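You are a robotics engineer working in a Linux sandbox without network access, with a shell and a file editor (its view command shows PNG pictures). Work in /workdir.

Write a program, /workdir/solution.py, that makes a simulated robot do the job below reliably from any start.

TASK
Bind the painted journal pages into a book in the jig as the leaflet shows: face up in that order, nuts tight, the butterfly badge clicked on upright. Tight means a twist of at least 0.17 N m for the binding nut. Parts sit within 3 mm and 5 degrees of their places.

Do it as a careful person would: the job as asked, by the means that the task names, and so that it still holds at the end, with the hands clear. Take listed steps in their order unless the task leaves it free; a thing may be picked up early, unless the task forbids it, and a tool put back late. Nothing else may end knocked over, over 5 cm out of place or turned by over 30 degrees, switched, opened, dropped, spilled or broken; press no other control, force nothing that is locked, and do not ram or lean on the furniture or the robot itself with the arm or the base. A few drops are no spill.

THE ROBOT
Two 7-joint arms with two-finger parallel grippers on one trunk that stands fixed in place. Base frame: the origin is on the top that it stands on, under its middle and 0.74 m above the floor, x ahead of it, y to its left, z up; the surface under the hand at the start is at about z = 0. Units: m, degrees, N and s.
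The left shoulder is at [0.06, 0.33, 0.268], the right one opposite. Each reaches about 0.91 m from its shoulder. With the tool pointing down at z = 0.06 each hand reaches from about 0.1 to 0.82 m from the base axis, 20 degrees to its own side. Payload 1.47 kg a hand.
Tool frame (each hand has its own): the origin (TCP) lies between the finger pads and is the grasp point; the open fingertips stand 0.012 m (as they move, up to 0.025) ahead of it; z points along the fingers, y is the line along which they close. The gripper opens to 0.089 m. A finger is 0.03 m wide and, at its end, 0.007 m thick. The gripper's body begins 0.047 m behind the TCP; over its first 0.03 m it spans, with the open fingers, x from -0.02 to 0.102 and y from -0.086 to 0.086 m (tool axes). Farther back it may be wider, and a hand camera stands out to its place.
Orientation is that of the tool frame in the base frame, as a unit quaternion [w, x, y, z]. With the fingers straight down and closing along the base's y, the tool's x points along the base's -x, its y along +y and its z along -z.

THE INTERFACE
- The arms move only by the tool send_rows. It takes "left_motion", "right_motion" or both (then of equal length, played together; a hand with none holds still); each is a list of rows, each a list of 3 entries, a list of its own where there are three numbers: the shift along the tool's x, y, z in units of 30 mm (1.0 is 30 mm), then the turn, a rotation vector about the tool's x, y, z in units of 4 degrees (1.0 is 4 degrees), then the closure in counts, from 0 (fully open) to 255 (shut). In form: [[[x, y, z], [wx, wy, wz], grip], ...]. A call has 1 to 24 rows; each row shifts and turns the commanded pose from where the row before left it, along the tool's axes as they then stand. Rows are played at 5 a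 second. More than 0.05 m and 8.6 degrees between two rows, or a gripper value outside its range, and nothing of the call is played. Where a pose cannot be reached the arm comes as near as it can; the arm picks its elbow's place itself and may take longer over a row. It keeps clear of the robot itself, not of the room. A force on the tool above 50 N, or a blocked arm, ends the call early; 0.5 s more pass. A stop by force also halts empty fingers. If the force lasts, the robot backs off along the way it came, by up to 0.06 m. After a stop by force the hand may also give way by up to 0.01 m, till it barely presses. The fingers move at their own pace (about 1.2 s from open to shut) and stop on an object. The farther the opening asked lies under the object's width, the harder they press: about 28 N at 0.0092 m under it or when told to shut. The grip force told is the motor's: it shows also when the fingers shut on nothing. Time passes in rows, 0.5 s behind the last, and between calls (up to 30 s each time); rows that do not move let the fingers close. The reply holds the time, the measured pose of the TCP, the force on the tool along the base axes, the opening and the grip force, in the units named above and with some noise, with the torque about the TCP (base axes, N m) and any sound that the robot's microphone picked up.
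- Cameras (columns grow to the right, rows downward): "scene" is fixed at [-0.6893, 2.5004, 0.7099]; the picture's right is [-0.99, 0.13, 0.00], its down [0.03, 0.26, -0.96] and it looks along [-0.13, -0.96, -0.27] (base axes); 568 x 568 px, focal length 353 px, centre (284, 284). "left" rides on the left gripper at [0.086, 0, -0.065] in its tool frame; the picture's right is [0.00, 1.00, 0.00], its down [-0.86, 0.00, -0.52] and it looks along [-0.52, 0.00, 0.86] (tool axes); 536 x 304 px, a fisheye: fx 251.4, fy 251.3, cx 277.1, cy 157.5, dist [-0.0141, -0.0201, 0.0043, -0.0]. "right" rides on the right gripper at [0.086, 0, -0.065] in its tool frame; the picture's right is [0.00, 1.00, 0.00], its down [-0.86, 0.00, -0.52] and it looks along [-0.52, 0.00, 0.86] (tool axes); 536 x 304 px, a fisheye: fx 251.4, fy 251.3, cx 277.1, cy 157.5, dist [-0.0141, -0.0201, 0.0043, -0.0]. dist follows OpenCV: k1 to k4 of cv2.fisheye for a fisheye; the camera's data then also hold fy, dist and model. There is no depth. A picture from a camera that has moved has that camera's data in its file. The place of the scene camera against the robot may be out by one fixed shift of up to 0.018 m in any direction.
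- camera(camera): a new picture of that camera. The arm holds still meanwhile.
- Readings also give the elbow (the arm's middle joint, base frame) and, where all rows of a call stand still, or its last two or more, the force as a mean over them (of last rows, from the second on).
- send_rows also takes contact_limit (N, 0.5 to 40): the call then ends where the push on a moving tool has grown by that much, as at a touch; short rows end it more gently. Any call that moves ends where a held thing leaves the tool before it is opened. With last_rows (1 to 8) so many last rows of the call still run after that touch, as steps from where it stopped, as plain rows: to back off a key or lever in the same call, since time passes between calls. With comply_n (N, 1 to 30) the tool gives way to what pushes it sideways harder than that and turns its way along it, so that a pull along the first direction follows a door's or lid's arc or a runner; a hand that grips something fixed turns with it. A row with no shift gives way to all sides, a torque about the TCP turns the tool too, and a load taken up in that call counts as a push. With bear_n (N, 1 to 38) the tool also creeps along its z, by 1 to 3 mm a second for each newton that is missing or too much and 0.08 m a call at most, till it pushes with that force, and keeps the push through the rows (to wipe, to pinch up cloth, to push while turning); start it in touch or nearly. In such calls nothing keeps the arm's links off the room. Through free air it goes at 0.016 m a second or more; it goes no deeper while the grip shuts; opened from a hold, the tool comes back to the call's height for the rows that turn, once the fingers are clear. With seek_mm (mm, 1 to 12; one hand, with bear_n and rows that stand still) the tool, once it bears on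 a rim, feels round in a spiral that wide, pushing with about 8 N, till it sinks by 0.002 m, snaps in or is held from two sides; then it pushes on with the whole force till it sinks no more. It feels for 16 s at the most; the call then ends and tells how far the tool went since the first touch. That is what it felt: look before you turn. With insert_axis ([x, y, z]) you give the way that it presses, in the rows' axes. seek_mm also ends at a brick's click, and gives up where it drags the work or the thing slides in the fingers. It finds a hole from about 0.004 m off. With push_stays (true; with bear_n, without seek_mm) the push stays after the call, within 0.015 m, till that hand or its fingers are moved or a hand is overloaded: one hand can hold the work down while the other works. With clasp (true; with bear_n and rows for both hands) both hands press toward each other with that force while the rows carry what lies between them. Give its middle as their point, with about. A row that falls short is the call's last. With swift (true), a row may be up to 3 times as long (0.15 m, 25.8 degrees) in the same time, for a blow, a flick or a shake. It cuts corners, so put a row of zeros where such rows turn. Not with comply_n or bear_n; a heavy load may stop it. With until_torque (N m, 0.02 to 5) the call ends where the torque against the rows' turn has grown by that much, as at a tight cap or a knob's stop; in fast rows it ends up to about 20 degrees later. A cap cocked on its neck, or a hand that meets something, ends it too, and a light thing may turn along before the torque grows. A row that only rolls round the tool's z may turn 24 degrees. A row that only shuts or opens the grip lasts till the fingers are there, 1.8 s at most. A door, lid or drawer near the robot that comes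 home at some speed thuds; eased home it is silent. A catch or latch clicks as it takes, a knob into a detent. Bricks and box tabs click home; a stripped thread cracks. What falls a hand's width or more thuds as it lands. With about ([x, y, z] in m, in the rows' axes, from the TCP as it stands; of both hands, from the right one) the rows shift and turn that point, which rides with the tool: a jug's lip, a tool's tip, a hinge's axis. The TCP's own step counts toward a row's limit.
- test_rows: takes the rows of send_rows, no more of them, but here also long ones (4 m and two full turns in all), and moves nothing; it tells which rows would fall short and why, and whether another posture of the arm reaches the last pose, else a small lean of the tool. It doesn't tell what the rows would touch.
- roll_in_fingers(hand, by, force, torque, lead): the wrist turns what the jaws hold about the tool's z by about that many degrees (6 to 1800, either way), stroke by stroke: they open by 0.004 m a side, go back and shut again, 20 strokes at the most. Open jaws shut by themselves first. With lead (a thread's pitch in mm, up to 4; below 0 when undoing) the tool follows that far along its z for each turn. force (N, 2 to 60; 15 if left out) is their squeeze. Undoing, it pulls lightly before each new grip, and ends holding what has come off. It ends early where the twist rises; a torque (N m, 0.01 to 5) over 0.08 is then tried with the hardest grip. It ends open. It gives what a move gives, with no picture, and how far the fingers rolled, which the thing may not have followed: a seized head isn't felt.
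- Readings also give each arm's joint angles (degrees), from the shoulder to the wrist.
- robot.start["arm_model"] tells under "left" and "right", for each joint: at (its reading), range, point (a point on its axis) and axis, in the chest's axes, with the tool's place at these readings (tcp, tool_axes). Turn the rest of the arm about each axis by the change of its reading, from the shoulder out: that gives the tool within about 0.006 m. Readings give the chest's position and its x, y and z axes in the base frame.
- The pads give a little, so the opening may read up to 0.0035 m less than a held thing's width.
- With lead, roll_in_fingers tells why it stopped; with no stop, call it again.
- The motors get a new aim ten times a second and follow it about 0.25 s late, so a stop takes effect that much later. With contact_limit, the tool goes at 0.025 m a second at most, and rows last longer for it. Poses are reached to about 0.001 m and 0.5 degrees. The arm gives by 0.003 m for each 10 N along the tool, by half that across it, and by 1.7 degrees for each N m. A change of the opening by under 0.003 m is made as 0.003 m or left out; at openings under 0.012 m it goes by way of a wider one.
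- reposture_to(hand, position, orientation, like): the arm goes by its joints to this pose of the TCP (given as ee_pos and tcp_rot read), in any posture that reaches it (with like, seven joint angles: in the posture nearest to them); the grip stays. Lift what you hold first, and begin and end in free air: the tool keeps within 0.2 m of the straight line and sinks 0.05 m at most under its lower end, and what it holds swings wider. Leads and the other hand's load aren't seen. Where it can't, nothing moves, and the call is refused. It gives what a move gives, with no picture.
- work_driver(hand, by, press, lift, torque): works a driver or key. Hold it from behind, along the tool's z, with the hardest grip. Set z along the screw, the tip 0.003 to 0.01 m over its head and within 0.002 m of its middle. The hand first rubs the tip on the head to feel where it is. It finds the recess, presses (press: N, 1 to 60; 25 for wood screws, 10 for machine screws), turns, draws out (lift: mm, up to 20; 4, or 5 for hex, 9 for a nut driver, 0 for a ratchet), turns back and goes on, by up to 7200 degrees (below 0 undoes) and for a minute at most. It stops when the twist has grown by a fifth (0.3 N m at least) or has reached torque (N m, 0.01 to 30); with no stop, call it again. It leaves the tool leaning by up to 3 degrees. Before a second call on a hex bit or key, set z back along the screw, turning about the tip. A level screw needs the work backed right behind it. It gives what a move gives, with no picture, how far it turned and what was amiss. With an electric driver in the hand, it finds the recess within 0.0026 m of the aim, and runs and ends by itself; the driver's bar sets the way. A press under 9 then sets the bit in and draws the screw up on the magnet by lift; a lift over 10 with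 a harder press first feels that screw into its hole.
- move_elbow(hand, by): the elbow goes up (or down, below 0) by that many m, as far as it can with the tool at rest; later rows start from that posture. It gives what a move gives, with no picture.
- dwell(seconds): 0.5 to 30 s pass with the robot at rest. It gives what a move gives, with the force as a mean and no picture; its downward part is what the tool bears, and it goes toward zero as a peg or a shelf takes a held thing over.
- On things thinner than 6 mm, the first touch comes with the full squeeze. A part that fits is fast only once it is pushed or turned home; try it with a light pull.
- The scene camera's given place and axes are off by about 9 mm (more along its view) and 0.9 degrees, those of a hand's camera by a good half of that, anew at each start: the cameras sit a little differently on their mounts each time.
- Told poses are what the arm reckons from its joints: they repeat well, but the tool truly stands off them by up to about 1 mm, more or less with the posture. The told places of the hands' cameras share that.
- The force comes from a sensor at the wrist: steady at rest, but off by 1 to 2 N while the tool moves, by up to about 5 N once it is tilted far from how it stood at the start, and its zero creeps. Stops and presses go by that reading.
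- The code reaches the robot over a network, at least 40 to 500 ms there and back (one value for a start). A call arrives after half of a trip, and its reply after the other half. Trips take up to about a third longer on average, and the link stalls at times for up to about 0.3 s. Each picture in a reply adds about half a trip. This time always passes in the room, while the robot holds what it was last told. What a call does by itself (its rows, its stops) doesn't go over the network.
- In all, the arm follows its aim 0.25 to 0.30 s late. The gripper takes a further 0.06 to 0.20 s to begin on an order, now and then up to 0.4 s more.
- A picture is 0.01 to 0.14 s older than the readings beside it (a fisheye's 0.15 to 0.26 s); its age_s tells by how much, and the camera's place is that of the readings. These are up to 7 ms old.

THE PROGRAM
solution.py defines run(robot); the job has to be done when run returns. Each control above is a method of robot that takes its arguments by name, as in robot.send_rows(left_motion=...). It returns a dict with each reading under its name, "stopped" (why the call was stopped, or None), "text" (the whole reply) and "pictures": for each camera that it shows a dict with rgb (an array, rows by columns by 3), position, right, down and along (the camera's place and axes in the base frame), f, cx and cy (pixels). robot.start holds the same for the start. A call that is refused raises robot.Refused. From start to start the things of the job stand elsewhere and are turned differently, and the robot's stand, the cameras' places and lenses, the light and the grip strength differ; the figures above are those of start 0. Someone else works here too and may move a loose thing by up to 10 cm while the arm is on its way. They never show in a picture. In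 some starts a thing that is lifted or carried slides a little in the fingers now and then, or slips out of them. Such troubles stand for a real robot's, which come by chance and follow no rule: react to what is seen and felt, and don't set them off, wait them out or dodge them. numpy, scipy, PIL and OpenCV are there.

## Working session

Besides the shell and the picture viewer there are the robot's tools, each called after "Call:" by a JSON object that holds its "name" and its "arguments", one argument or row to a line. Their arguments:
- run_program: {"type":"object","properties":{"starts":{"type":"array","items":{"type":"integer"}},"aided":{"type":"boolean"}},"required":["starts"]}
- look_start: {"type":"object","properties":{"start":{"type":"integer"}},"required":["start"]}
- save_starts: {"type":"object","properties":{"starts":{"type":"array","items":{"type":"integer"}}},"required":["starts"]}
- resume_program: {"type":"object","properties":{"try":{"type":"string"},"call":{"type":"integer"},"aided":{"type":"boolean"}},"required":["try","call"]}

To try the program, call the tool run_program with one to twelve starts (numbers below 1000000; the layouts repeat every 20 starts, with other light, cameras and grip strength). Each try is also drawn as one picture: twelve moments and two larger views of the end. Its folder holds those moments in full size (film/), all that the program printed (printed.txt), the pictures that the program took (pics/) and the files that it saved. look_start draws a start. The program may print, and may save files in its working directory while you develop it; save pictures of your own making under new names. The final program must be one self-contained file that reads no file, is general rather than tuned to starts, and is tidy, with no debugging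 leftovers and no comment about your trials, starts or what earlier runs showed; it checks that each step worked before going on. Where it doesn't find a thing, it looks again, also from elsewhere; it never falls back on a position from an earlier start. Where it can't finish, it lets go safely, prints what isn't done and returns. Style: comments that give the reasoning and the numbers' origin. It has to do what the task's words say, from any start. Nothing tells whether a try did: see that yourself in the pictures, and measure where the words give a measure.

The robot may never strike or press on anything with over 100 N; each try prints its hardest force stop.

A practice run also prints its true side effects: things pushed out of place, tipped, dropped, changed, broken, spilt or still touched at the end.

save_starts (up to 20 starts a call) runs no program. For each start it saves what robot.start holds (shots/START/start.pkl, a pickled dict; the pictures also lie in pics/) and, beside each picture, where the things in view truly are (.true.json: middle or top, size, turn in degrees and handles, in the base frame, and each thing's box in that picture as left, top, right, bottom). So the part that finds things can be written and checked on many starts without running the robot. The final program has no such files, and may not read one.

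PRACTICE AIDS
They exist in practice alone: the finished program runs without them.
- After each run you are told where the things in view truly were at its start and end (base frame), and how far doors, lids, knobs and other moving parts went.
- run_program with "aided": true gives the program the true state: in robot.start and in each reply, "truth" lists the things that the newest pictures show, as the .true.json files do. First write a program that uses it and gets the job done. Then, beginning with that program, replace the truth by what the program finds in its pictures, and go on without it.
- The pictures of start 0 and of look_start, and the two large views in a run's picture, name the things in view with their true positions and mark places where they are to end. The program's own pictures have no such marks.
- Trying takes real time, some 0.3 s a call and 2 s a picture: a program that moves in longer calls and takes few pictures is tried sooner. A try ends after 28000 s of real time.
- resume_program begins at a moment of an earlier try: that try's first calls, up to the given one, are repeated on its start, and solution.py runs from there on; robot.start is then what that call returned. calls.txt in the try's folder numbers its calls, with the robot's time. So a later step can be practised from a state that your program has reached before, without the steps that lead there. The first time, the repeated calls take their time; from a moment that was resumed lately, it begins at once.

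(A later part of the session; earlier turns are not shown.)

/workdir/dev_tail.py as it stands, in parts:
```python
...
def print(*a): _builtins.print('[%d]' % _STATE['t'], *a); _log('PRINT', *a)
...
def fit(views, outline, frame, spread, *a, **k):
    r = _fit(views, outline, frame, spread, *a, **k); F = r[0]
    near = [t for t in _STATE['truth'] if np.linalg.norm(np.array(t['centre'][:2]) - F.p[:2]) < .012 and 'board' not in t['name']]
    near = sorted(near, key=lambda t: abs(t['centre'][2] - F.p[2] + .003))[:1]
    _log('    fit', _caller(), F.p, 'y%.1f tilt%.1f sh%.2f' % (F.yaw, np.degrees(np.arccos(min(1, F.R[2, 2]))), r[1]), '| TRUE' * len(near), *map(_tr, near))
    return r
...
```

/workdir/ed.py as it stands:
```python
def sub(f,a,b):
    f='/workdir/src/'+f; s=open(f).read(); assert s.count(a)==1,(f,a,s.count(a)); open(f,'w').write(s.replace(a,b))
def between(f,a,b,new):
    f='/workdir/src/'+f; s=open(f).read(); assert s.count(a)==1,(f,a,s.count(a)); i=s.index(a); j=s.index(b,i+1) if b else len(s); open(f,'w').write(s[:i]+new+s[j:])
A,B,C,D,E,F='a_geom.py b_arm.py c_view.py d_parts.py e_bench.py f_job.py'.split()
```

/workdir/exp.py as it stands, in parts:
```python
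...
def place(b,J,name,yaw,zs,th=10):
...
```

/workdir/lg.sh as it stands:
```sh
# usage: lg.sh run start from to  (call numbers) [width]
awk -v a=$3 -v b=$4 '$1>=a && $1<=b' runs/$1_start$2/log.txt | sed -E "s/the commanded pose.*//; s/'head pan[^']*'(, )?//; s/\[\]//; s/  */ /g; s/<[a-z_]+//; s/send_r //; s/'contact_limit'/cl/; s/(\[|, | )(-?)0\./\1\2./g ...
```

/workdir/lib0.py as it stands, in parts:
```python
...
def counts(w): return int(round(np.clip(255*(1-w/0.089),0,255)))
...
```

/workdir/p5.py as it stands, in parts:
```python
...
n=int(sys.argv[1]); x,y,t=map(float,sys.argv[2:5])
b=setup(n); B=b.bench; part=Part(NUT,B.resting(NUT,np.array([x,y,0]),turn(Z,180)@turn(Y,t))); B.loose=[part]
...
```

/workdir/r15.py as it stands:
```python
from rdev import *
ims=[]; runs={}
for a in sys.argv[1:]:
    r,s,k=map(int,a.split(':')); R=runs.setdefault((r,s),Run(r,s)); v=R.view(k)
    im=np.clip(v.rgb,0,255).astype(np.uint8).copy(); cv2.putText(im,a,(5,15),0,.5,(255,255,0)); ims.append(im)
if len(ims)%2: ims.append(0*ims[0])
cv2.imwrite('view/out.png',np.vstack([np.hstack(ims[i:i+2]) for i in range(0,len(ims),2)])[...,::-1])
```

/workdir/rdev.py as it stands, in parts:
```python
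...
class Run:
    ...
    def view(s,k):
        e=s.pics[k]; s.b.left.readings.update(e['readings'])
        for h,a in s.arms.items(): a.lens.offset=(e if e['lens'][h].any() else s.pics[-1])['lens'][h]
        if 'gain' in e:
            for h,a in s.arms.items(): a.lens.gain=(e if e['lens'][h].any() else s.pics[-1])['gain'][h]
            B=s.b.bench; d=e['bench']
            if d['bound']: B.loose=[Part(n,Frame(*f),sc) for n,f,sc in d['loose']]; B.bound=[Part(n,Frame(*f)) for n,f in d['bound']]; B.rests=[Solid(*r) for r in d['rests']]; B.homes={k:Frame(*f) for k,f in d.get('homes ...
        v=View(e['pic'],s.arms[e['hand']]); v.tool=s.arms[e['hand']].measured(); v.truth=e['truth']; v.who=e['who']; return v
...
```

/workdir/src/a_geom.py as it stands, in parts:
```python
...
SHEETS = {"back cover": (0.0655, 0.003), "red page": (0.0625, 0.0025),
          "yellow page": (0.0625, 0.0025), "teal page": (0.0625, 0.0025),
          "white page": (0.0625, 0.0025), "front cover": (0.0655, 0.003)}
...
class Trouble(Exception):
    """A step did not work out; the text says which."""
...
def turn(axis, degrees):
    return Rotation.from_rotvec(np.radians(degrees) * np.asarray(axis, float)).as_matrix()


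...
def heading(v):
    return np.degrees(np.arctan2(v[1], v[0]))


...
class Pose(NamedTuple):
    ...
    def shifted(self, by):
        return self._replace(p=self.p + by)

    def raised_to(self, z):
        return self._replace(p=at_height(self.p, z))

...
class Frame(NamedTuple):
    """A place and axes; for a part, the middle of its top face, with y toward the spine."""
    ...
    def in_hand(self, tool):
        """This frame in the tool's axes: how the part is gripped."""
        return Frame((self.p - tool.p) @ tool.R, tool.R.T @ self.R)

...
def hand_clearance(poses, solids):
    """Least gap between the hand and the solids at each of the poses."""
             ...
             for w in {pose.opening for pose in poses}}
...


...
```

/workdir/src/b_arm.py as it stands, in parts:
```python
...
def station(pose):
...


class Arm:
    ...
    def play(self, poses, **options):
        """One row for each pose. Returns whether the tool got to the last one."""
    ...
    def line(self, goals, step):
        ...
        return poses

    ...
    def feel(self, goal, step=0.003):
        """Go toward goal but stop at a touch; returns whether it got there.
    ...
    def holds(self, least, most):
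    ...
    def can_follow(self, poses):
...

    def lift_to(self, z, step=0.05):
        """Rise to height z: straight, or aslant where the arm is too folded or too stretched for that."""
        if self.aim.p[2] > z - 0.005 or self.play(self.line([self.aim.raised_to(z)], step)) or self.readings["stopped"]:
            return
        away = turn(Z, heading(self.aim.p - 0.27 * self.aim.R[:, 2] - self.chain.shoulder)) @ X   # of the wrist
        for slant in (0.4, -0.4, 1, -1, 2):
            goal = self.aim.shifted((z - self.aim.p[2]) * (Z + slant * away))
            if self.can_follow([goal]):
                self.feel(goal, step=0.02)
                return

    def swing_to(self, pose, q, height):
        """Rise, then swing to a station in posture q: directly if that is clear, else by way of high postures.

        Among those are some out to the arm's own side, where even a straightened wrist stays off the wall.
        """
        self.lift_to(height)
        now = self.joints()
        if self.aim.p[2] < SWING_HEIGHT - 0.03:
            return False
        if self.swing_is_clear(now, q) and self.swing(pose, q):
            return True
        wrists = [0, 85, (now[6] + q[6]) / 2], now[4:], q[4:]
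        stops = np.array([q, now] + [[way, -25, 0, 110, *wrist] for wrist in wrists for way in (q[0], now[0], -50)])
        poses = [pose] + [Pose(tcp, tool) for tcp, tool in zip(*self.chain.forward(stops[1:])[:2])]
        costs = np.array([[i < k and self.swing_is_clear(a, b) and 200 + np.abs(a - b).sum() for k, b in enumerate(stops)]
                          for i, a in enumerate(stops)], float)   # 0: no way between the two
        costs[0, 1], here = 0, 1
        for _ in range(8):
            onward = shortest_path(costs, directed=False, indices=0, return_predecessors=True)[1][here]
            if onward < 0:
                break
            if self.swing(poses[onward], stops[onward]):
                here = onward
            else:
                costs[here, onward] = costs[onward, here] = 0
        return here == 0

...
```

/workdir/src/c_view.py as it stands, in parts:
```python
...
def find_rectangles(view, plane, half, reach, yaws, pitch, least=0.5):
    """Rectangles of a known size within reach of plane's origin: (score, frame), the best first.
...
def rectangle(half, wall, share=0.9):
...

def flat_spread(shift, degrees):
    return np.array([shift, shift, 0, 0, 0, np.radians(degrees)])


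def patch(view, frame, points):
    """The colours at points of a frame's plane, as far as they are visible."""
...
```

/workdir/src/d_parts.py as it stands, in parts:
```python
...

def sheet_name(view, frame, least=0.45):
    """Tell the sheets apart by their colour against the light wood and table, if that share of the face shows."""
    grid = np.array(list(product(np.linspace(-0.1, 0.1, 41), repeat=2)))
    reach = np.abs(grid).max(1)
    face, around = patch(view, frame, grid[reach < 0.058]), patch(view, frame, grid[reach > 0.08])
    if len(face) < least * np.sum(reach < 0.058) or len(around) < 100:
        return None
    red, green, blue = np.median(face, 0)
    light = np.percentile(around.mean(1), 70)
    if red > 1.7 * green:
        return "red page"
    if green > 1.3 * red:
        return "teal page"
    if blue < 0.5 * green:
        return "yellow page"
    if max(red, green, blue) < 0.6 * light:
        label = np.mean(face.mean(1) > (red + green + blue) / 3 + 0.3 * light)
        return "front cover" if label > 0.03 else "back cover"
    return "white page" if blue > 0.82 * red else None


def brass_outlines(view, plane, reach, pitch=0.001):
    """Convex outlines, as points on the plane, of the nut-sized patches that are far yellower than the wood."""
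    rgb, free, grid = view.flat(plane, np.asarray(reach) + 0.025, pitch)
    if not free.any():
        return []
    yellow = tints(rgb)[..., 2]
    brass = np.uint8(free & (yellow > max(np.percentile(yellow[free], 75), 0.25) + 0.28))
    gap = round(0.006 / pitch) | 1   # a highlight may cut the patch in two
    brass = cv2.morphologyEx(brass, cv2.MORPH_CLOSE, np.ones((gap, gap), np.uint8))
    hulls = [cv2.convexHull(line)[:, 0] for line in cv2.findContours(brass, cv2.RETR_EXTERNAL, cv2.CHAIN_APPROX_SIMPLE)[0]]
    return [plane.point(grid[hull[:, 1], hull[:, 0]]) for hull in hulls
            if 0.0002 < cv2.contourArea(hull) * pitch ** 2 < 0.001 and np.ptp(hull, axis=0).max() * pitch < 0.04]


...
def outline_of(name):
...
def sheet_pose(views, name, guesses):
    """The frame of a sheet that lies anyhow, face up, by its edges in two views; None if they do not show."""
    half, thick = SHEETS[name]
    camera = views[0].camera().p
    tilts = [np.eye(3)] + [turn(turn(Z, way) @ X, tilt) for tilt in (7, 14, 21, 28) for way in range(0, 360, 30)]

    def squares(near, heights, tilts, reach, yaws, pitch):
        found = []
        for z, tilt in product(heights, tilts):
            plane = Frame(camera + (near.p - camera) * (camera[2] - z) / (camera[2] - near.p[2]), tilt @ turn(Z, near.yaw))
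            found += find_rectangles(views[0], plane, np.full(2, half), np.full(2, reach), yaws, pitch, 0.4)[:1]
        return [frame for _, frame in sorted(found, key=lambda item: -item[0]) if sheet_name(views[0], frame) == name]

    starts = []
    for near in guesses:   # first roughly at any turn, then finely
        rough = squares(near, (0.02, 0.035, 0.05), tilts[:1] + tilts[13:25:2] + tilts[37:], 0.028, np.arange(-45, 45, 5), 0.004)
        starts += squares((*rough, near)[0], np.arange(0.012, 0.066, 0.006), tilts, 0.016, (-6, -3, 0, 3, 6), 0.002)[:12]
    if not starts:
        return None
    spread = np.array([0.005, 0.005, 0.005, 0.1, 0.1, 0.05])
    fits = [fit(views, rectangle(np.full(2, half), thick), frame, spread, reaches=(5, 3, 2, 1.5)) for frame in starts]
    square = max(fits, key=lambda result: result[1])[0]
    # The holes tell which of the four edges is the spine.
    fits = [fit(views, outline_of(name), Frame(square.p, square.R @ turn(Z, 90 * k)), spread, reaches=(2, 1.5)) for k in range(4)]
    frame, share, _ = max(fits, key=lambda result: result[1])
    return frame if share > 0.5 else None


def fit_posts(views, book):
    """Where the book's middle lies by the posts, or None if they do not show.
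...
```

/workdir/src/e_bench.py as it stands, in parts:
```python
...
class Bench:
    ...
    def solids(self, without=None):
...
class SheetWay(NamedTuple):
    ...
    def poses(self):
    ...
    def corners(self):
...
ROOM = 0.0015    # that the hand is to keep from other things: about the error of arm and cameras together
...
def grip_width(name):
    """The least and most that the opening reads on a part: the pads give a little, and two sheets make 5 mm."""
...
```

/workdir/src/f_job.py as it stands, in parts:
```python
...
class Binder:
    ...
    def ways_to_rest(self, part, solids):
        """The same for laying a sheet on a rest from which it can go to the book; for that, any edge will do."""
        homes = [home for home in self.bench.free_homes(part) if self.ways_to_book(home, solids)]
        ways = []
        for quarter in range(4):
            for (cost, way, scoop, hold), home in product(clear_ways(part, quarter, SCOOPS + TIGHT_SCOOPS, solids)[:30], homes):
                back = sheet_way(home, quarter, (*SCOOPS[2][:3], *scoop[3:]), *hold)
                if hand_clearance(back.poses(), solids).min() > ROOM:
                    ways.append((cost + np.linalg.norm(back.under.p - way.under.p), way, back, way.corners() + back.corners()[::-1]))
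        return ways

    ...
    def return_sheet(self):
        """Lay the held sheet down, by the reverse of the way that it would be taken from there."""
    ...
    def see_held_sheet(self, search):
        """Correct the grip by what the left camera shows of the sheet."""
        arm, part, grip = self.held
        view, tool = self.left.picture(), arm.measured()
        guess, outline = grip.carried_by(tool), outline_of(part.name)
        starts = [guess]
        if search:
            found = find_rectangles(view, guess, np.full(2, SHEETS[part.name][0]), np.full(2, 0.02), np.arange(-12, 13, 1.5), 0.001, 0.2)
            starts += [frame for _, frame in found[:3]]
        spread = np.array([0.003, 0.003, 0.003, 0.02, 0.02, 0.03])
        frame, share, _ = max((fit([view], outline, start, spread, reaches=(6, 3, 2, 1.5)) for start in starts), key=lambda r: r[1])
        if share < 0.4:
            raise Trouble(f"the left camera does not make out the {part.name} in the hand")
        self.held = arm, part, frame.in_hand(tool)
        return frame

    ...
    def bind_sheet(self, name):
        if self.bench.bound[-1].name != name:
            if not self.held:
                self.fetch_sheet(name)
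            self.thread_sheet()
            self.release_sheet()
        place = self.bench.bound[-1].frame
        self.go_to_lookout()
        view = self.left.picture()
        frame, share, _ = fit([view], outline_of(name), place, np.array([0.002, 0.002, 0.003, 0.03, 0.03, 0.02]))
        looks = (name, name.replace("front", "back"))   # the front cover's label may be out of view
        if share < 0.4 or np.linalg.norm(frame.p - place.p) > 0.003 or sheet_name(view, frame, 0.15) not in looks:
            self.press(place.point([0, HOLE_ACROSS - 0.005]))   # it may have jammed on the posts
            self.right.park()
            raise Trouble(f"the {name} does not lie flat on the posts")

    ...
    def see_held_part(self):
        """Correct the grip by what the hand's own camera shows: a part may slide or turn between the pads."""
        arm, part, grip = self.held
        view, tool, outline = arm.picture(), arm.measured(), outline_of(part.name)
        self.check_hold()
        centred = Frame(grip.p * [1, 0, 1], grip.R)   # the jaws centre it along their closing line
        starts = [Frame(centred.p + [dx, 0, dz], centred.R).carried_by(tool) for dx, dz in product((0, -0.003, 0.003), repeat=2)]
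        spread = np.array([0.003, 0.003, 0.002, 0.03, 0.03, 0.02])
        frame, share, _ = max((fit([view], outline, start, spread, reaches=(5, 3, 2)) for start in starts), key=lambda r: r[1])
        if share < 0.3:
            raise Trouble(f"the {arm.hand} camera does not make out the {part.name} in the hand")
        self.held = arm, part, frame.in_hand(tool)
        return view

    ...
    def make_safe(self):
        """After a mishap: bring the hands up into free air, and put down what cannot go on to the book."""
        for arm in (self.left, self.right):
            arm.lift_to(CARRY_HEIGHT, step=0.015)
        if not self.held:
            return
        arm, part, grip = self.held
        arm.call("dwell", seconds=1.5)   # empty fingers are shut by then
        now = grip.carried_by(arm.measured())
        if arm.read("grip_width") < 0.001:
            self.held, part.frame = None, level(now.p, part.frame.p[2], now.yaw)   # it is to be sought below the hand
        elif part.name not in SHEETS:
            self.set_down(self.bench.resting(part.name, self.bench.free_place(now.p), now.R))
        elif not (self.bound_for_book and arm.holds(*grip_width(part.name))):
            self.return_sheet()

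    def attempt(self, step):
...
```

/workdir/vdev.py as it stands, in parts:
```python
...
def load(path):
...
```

```bash
cd /workdir && grep -n "PRINT" runs/032_start140/log.txt | tail -7 | cut -c1-90; python3 - <<'EOF'
import pickle,numpy as np
D=pickle.load(open('/workdir/runs/032_start140/data.pkl','rb')); last=None
for k,e in enumerate(D['pics']):
    for t in e['truth']:
        if 'white' in t['name'] and t['centre']!=last: last=t['centre']; print(k,e['n'],e['who'],t['centre'],t['yaw'],t['tilt'])
EOF
```

```text
328: 358  704.4 PRINT FAILED lay the teal page on the posts
352: 384  773.4 PRINT   forced drop at 1/10
385: 415  805.0 PRINT done lay the white page on the posts
408: 440  839.4 PRINT   forced drop at 7/11
435: 473  915.5 PRINT   the finger met something on its way under the front cover
464: 506  992.6 PRINT   the jaws did not shut on the front cover alone
551: 601 1175.1 PRINT done lay the front cover on the posts
0 8 take_survey<find_everything [0.409, 0.11, 0.03] -95.0 0
29 188 look_at<examine [0.409, 0.111, 0.03] -94.0 0
32 223 look_at<examine [0.412, 0.108, 0.03] -100.0 0
42 300 look_at<examine [0.412, 0.107, 0.03] -100.0 0
51 391 thread_sheet<bind_sheet [0.334, -0.152, 0.105] -92.0 16
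52 394 see_held_sheet<thread_sheet [0.284, -0.102, 0.074] -92.0 16
53 400 see_held_sheet<thread_sheet [0.296, -0.099, 0.063] -92.0 14
54 404 see_held_sheet<thread_sheet [0.295, -0.097, 0.064] -92.0 13
55 407 see_held_sheet<thread_sheet [0.295, -0.097, 0.053] -92.0 13
56 415 bind_sheet [0.296, -0.1, 0.038] -91.0 0
63 484 look_at<examine [0.293, -0.103, 0.038] -88.0 0
66 516 look_at<examine [0.293, -0.101, 0.038] -87.0 0
77 601 bind_sheet [0.292, -0.112, 0.038] -85.0 0
```

```bash
cd /workdir && sh lg.sh 032 140 384 415 170 | grep "fit"; python3 r15.py 32:140:52 32:140:54 32:140:55 32:140:56
```

```text
 391 782.9 fit thread_sheet [ .2854 -.07 .06 ] y-0.4 tilt0.0 sh0.85 | TRUE back c [.286 -.07 .044] y-90.0 t0 z[.029 .06]
 394 785.4 fit see_held_sheet [ .2845 -.0701 .0846] y-0.1 tilt10.1 sh0.31 | TRUE back c [.286 -.07 .044] y-90.0 t0 z[.029 .06]
 394 785.4 fit see_held_sheet [ .2733 -.0721 .0868] y-0.2 tilt11.1 sh0.45 
 394 785.4 fit see_held_sheet [ .295 -.0724 .088 ] y-0.2 tilt10.7 sh0.36 | TRUE back c [.286 -.07 .044] y-90.0 t0 z[.029 .06]
 394 785.4 fit see_held_sheet [ .2871 -.0488 .0833] y6.0 tilt10.4 sh0.23 
 400 790.3 fit see_held_sheet [ .2858 -.0713 .0746] y-0.2 tilt10.8 sh0.44 | TRUE back c [.286 -.07 .044] y-90.0 t0 z[.029 .06]
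 404 793.2 fit see_held_sheet [ .2848 -.0691 .0748] y-0.2 tilt10.5 sh0.44 | TRUE back c [.286 -.07 .044] y-90.0 t0 z[.029 .06]
 407 796.2 fit see_held_sheet [ .2853 -.0708 .0643] y-0.3 tilt10.4 sh0.60 | TRUE back c [.286 -.07 .044] y-90.0 t0 z[.029 .06]
 415 805.0 fit bind_sheet [ .2856 -.0705 .0367] y-0.1 tilt0.4 sh0.77 | TRUE red pa [.287 -.069 .033] y-90.0 t0 z[.032 .035]
```

View /workdir/view/out.png

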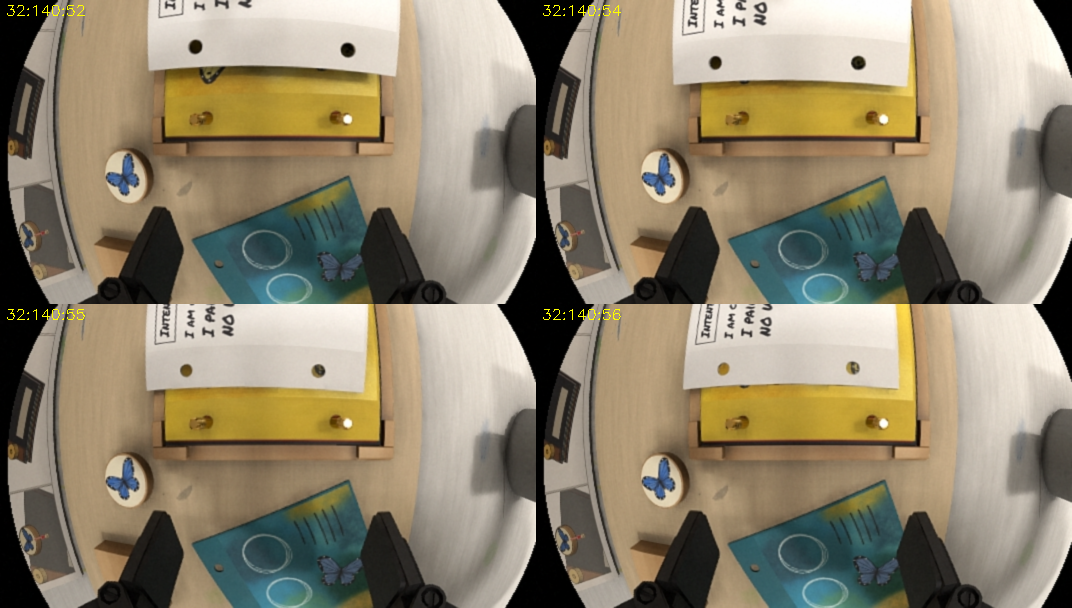

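```bash
cd /workdir && python3 - <<'EOF'
from ed import *
between(D,"def sheet_name(view, frame, least=0.45):","    red, green, blue = np.median(face, 0)",'''def sheet_name(view, frame, beyond=-1.0):
    """Tell the sheets apart by their colour against the light wood and table; only the face beyond that y counts."""
    grid = np.array(list(product(np.linspace(-0.1, 0.1, 41), repeat=2)))
    reach = np.abs(grid).max(1)
    inside = grid[(reach < 0.058) & (grid[:, 1] > beyond)]
    face, around = patch(view, frame, inside), patch(view, frame, grid[reach > 0.08])
    if len(face) < 0.45 * len(inside) or len(around) < 100:
        return None
''')
sub(D,'''def brass_outlines(''','''def spine_shows(view, frame, name):
    """Whether the strip along the spine has that sheet's colour. The sheet below has the same outline, but
    never the same colour. The front cover's label does not reach this far."""
    return sheet_name(view, frame, beyond=0.038) in (name, name.replace("front", "back"))


def brass_outlines(''')
between(F,"        starts = [guess]\n","        self.held = arm, part, frame.in_hand(tool)\n        return frame",'''        starts = [guess]
        if search:
            half = np.full(2, SHEETS[part.name][0])
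            found = find_rectangles(view, guess, half, np.full(2, 0.03), np.arange(-12, 13, 1.5), 0.001, 0.2)
            starts += [frame for _, frame in found if spine_shows(view, frame, part.name)][:4]
        spread = np.array([0.003, 0.003, 0.003, 0.02, 0.02, 0.03])
        frame, share, _ = best_fit(view, outline, starts, spread, (6, 3, 2, 1.5))
        if share < 0.4 or not spine_shows(view, frame, part.name):
            raise Trouble(f"the left camera does not make out the {part.name} in the hand")
''')
sub(F,'''        frame, share, _ = max((fit([view], outline, start, spread, reaches=(5, 3, 2)) for start in starts), key=lambda r: r[1])
''','''        frame, share, _ = best_fit(view, outline, starts, spread, (5, 3, 2))
''')
sub(F,'''        looks = (name, name.replace("front", "back"))   # the front cover's label may be out of view
        if share < 0.4 or np.linalg.norm(frame.p - place.p) > 0.003 or sheet_name(view, frame, 0.15) not in looks:
''','''        if share < 0.4 or np.linalg.norm(frame.p - place.p) > 0.003 or not spine_shows(view, frame, name):
''')
sub(F,"best_fit(view, outline, starts, spread, (6,","best_fit([view], outline, starts, spread, (6,")
sub(F,"best_fit(view, outline, starts, spread, (5,","best_fit([view], outline, starts, spread, (5,")
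sub(C,'''def flat_spread(''','''def best_fit(views, outline, starts, spread, reaches):
    return max((fit(views, outline, start, spread, reaches=reaches) for start in starts), key=lambda result: result[1])


def flat_spread(''')
between(D,"    fits = [fit(views, rectangle(np.full(2, half), thick), frame, spread, reaches=(5, 3, 2, 1.5)) for frame in starts]","    return frame if share > 0.5 else None\n\n\ndef fit_posts",'''    square = best_fit(views, rectangle(np.full(2, half), thick), starts, spread, (5, 3, 2, 1.5))[0]
    # The holes tell which of the four edges is the spine.
    quarters = [Frame(square.p, square.R @ turn(Z, 90 * k)) for k in range(4)]
    frame, share, _ = best_fit(views, outline_of(name), quarters, spread, (2, 1.5))
''')
sub(F,'''        elif not (self.bound_for_book and arm.holds(*grip_width(part.name))):
            self.return_sheet()
''','''        elif not (self.bound_for_book and arm.holds(*grip_width(part.name))) or self.failures % 3 == 0:
            self.return_sheet()   # where threading keeps failing, a new grip may help
''')
sub(F,"way.corners() + back.corners()[::-1]))","path))")
sub(F,'''                if hand_clearance(back.poses(), solids).min() > ROOM:
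''','''                if hand_clearance(back.poses(), solids).min() > ROOM:
                    path = [*way.corners(), *back.corners()[::-1], station(back.above)]
''')
between(B,"    def lift_to(self, z, step=0.05):","    def swing_to(",'''    def lift_to(self, z, step=0.05):
        """Rise to height z: straight, or aslant where the arm is too folded, too stretched or under the other one."""
        if self.aim.p[2] > z - 0.005 or self.play(self.line([self.aim.raised_to(z)], step)) or self.readings["stopped"]:
            return
        away = heading(self.aim.p - 0.27 * self.aim.R[:, 2] - self.chain.shoulder)   # of the wrist from the shoulder
        for slant, way in product((0.4, 1, 2), (0, 180, 90, -90, 135, -135)):
            goal = self.aim.shifted((z - self.aim.p[2]) * (Z + slant * turn(Z, away + way) @ X))
            if hand_clearance([goal], self.solids())[0] > 0.01 and self.can_follow([goal]):
                self.feel(goal, step=0.02)
                return

''')
EOF
cat > r18.py <<'EOF'
# spine colour check on all logged lookout pictures
from rdev import *
import re
tot=0
for d in sorted(glob.glob('runs/029_start*')+glob.glob('runs/03[0-9]_start*'))[int(sys.argv[1])::2]:
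    run,start=map(int,re.findall(r'\d+',d)); R=Run(run,start); names=list(SHEETS)
    for k,e in enumerate(R.pics):
        if not e['who'].startswith(('see_held_sheet','bind_sheet')) or 'homes' not in e['bench'] and 0: continue
        v=R.view(k); B=R.b.bench
        if e['who'].startswith('bind'): name=B.bound[-1].name; F=B.bound[-1].frame
        else:
            t=[t for t in v.truth if t['centre'][2]>.05 and ('page' in t['name'] or 'front' in t['name'])]
            if not t: continue
            t=t[0]; name=[n for n in names if n.split()[0] in t['name']][0]
            F=Frame(np.array(t['centre']),turn(Z,t['yaw']+90)@turn(X,-t['tilt']))
        tot+=1
        if not spine_shows(v,F,name): print(run,start,k,e['who'][:8],name,sheet_name(v,F,.038))
print(tot)
EOF
(python3 r18.py 0 > o0.txt 2>&1 & python3 r18.py 1 > o1.txt 2>&1; wait); cat o0.txt o1.txt | tail -40
```

```text
32 140 56 bind_she white page yellow page
332
323
```

```bash
cd /workdir && ls && wc -l src/*.py && cat build.sh && cat pr.sh && cat lg.sh
```

```text
__pycache__
build.sh
cal.pkl
cam0.py
dev_drop.py
dev_survey.py
dev_tail.py
e1.py
e2.py
ed.py
exp.py
k2.py
k3.py
kin0.py
last.sh
lg.sh
lib0.py
m1.py
mos.py
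o0.txt
o1.txt
o2.txt
p1.py
p10.py
p11.py
p12.py
p2.py
p3.py
p4.py
p5.py
p6.py
p7.py
p8.py
p9.py
pdev.py
pics
pl.sh
pr.sh
r1.py
r10.py
r11.py
r12.py
r13.py
r14.py
r15.py
r16.py
r17.py
r18.py
r2.py
r3.py
r4.py
r5.py
r6.py
r7.py
r8.py
r9.py
rdev.py
runs
shots
show.py
solution.py
src
src_bak_ctx5
src_bak_ctx6
src_bak_ctx7
start0
t1.py
t2.py
t3.py
tab.py
tab2.py
tab3.py
v1.py
v2.py
v3.py
v4.py
v5.py
v6.py
v7.py
v8.py
v9.py
vdev.py
view
   286 src/a_geom.py
   282 src/b_arm.py
   249 src/c_view.py
   281 src/d_parts.py
   270 src/e_bench.py
   652 src/f_job.py
  2020 total
cd /workdir; if [ "$1" = dev ]; then cat src/*.py dev_tail.py $2 > solution.py; else cat src/*.py > solution.py; fi; python3 -m py_compile solution.py && wc -l solution.py
# usage: pr.sh run  -> trouble lines of each start
for d in runs/$1_start*; do echo "== $d $(grep -c 'PRINT done' $d/log.txt) steps, $(tail -1 $d/log.txt | cut -c1-12)"; grep PRINT $d/log.txt | grep -v "PRINT done" | sed 's/the commanded pose.*//; s/PRINT  *//' | cut -c1-150; done
# usage: lg.sh run start from to  (call numbers) [width]
awk -v a=$3 -v b=$4 '$1>=a && $1<=b' runs/$1_start$2/log.txt | sed -E "s/the commanded pose.*//; s/'head pan[^']*'(, )?//; s/\[\]//; s/  */ /g; s/<[a-z_]+//; s/send_r //; s/'contact_limit'/cl/; s/(\[|, | )(-?)0\./\1\2./g; s/, / /g" | cut -c1-${5:-170}
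```

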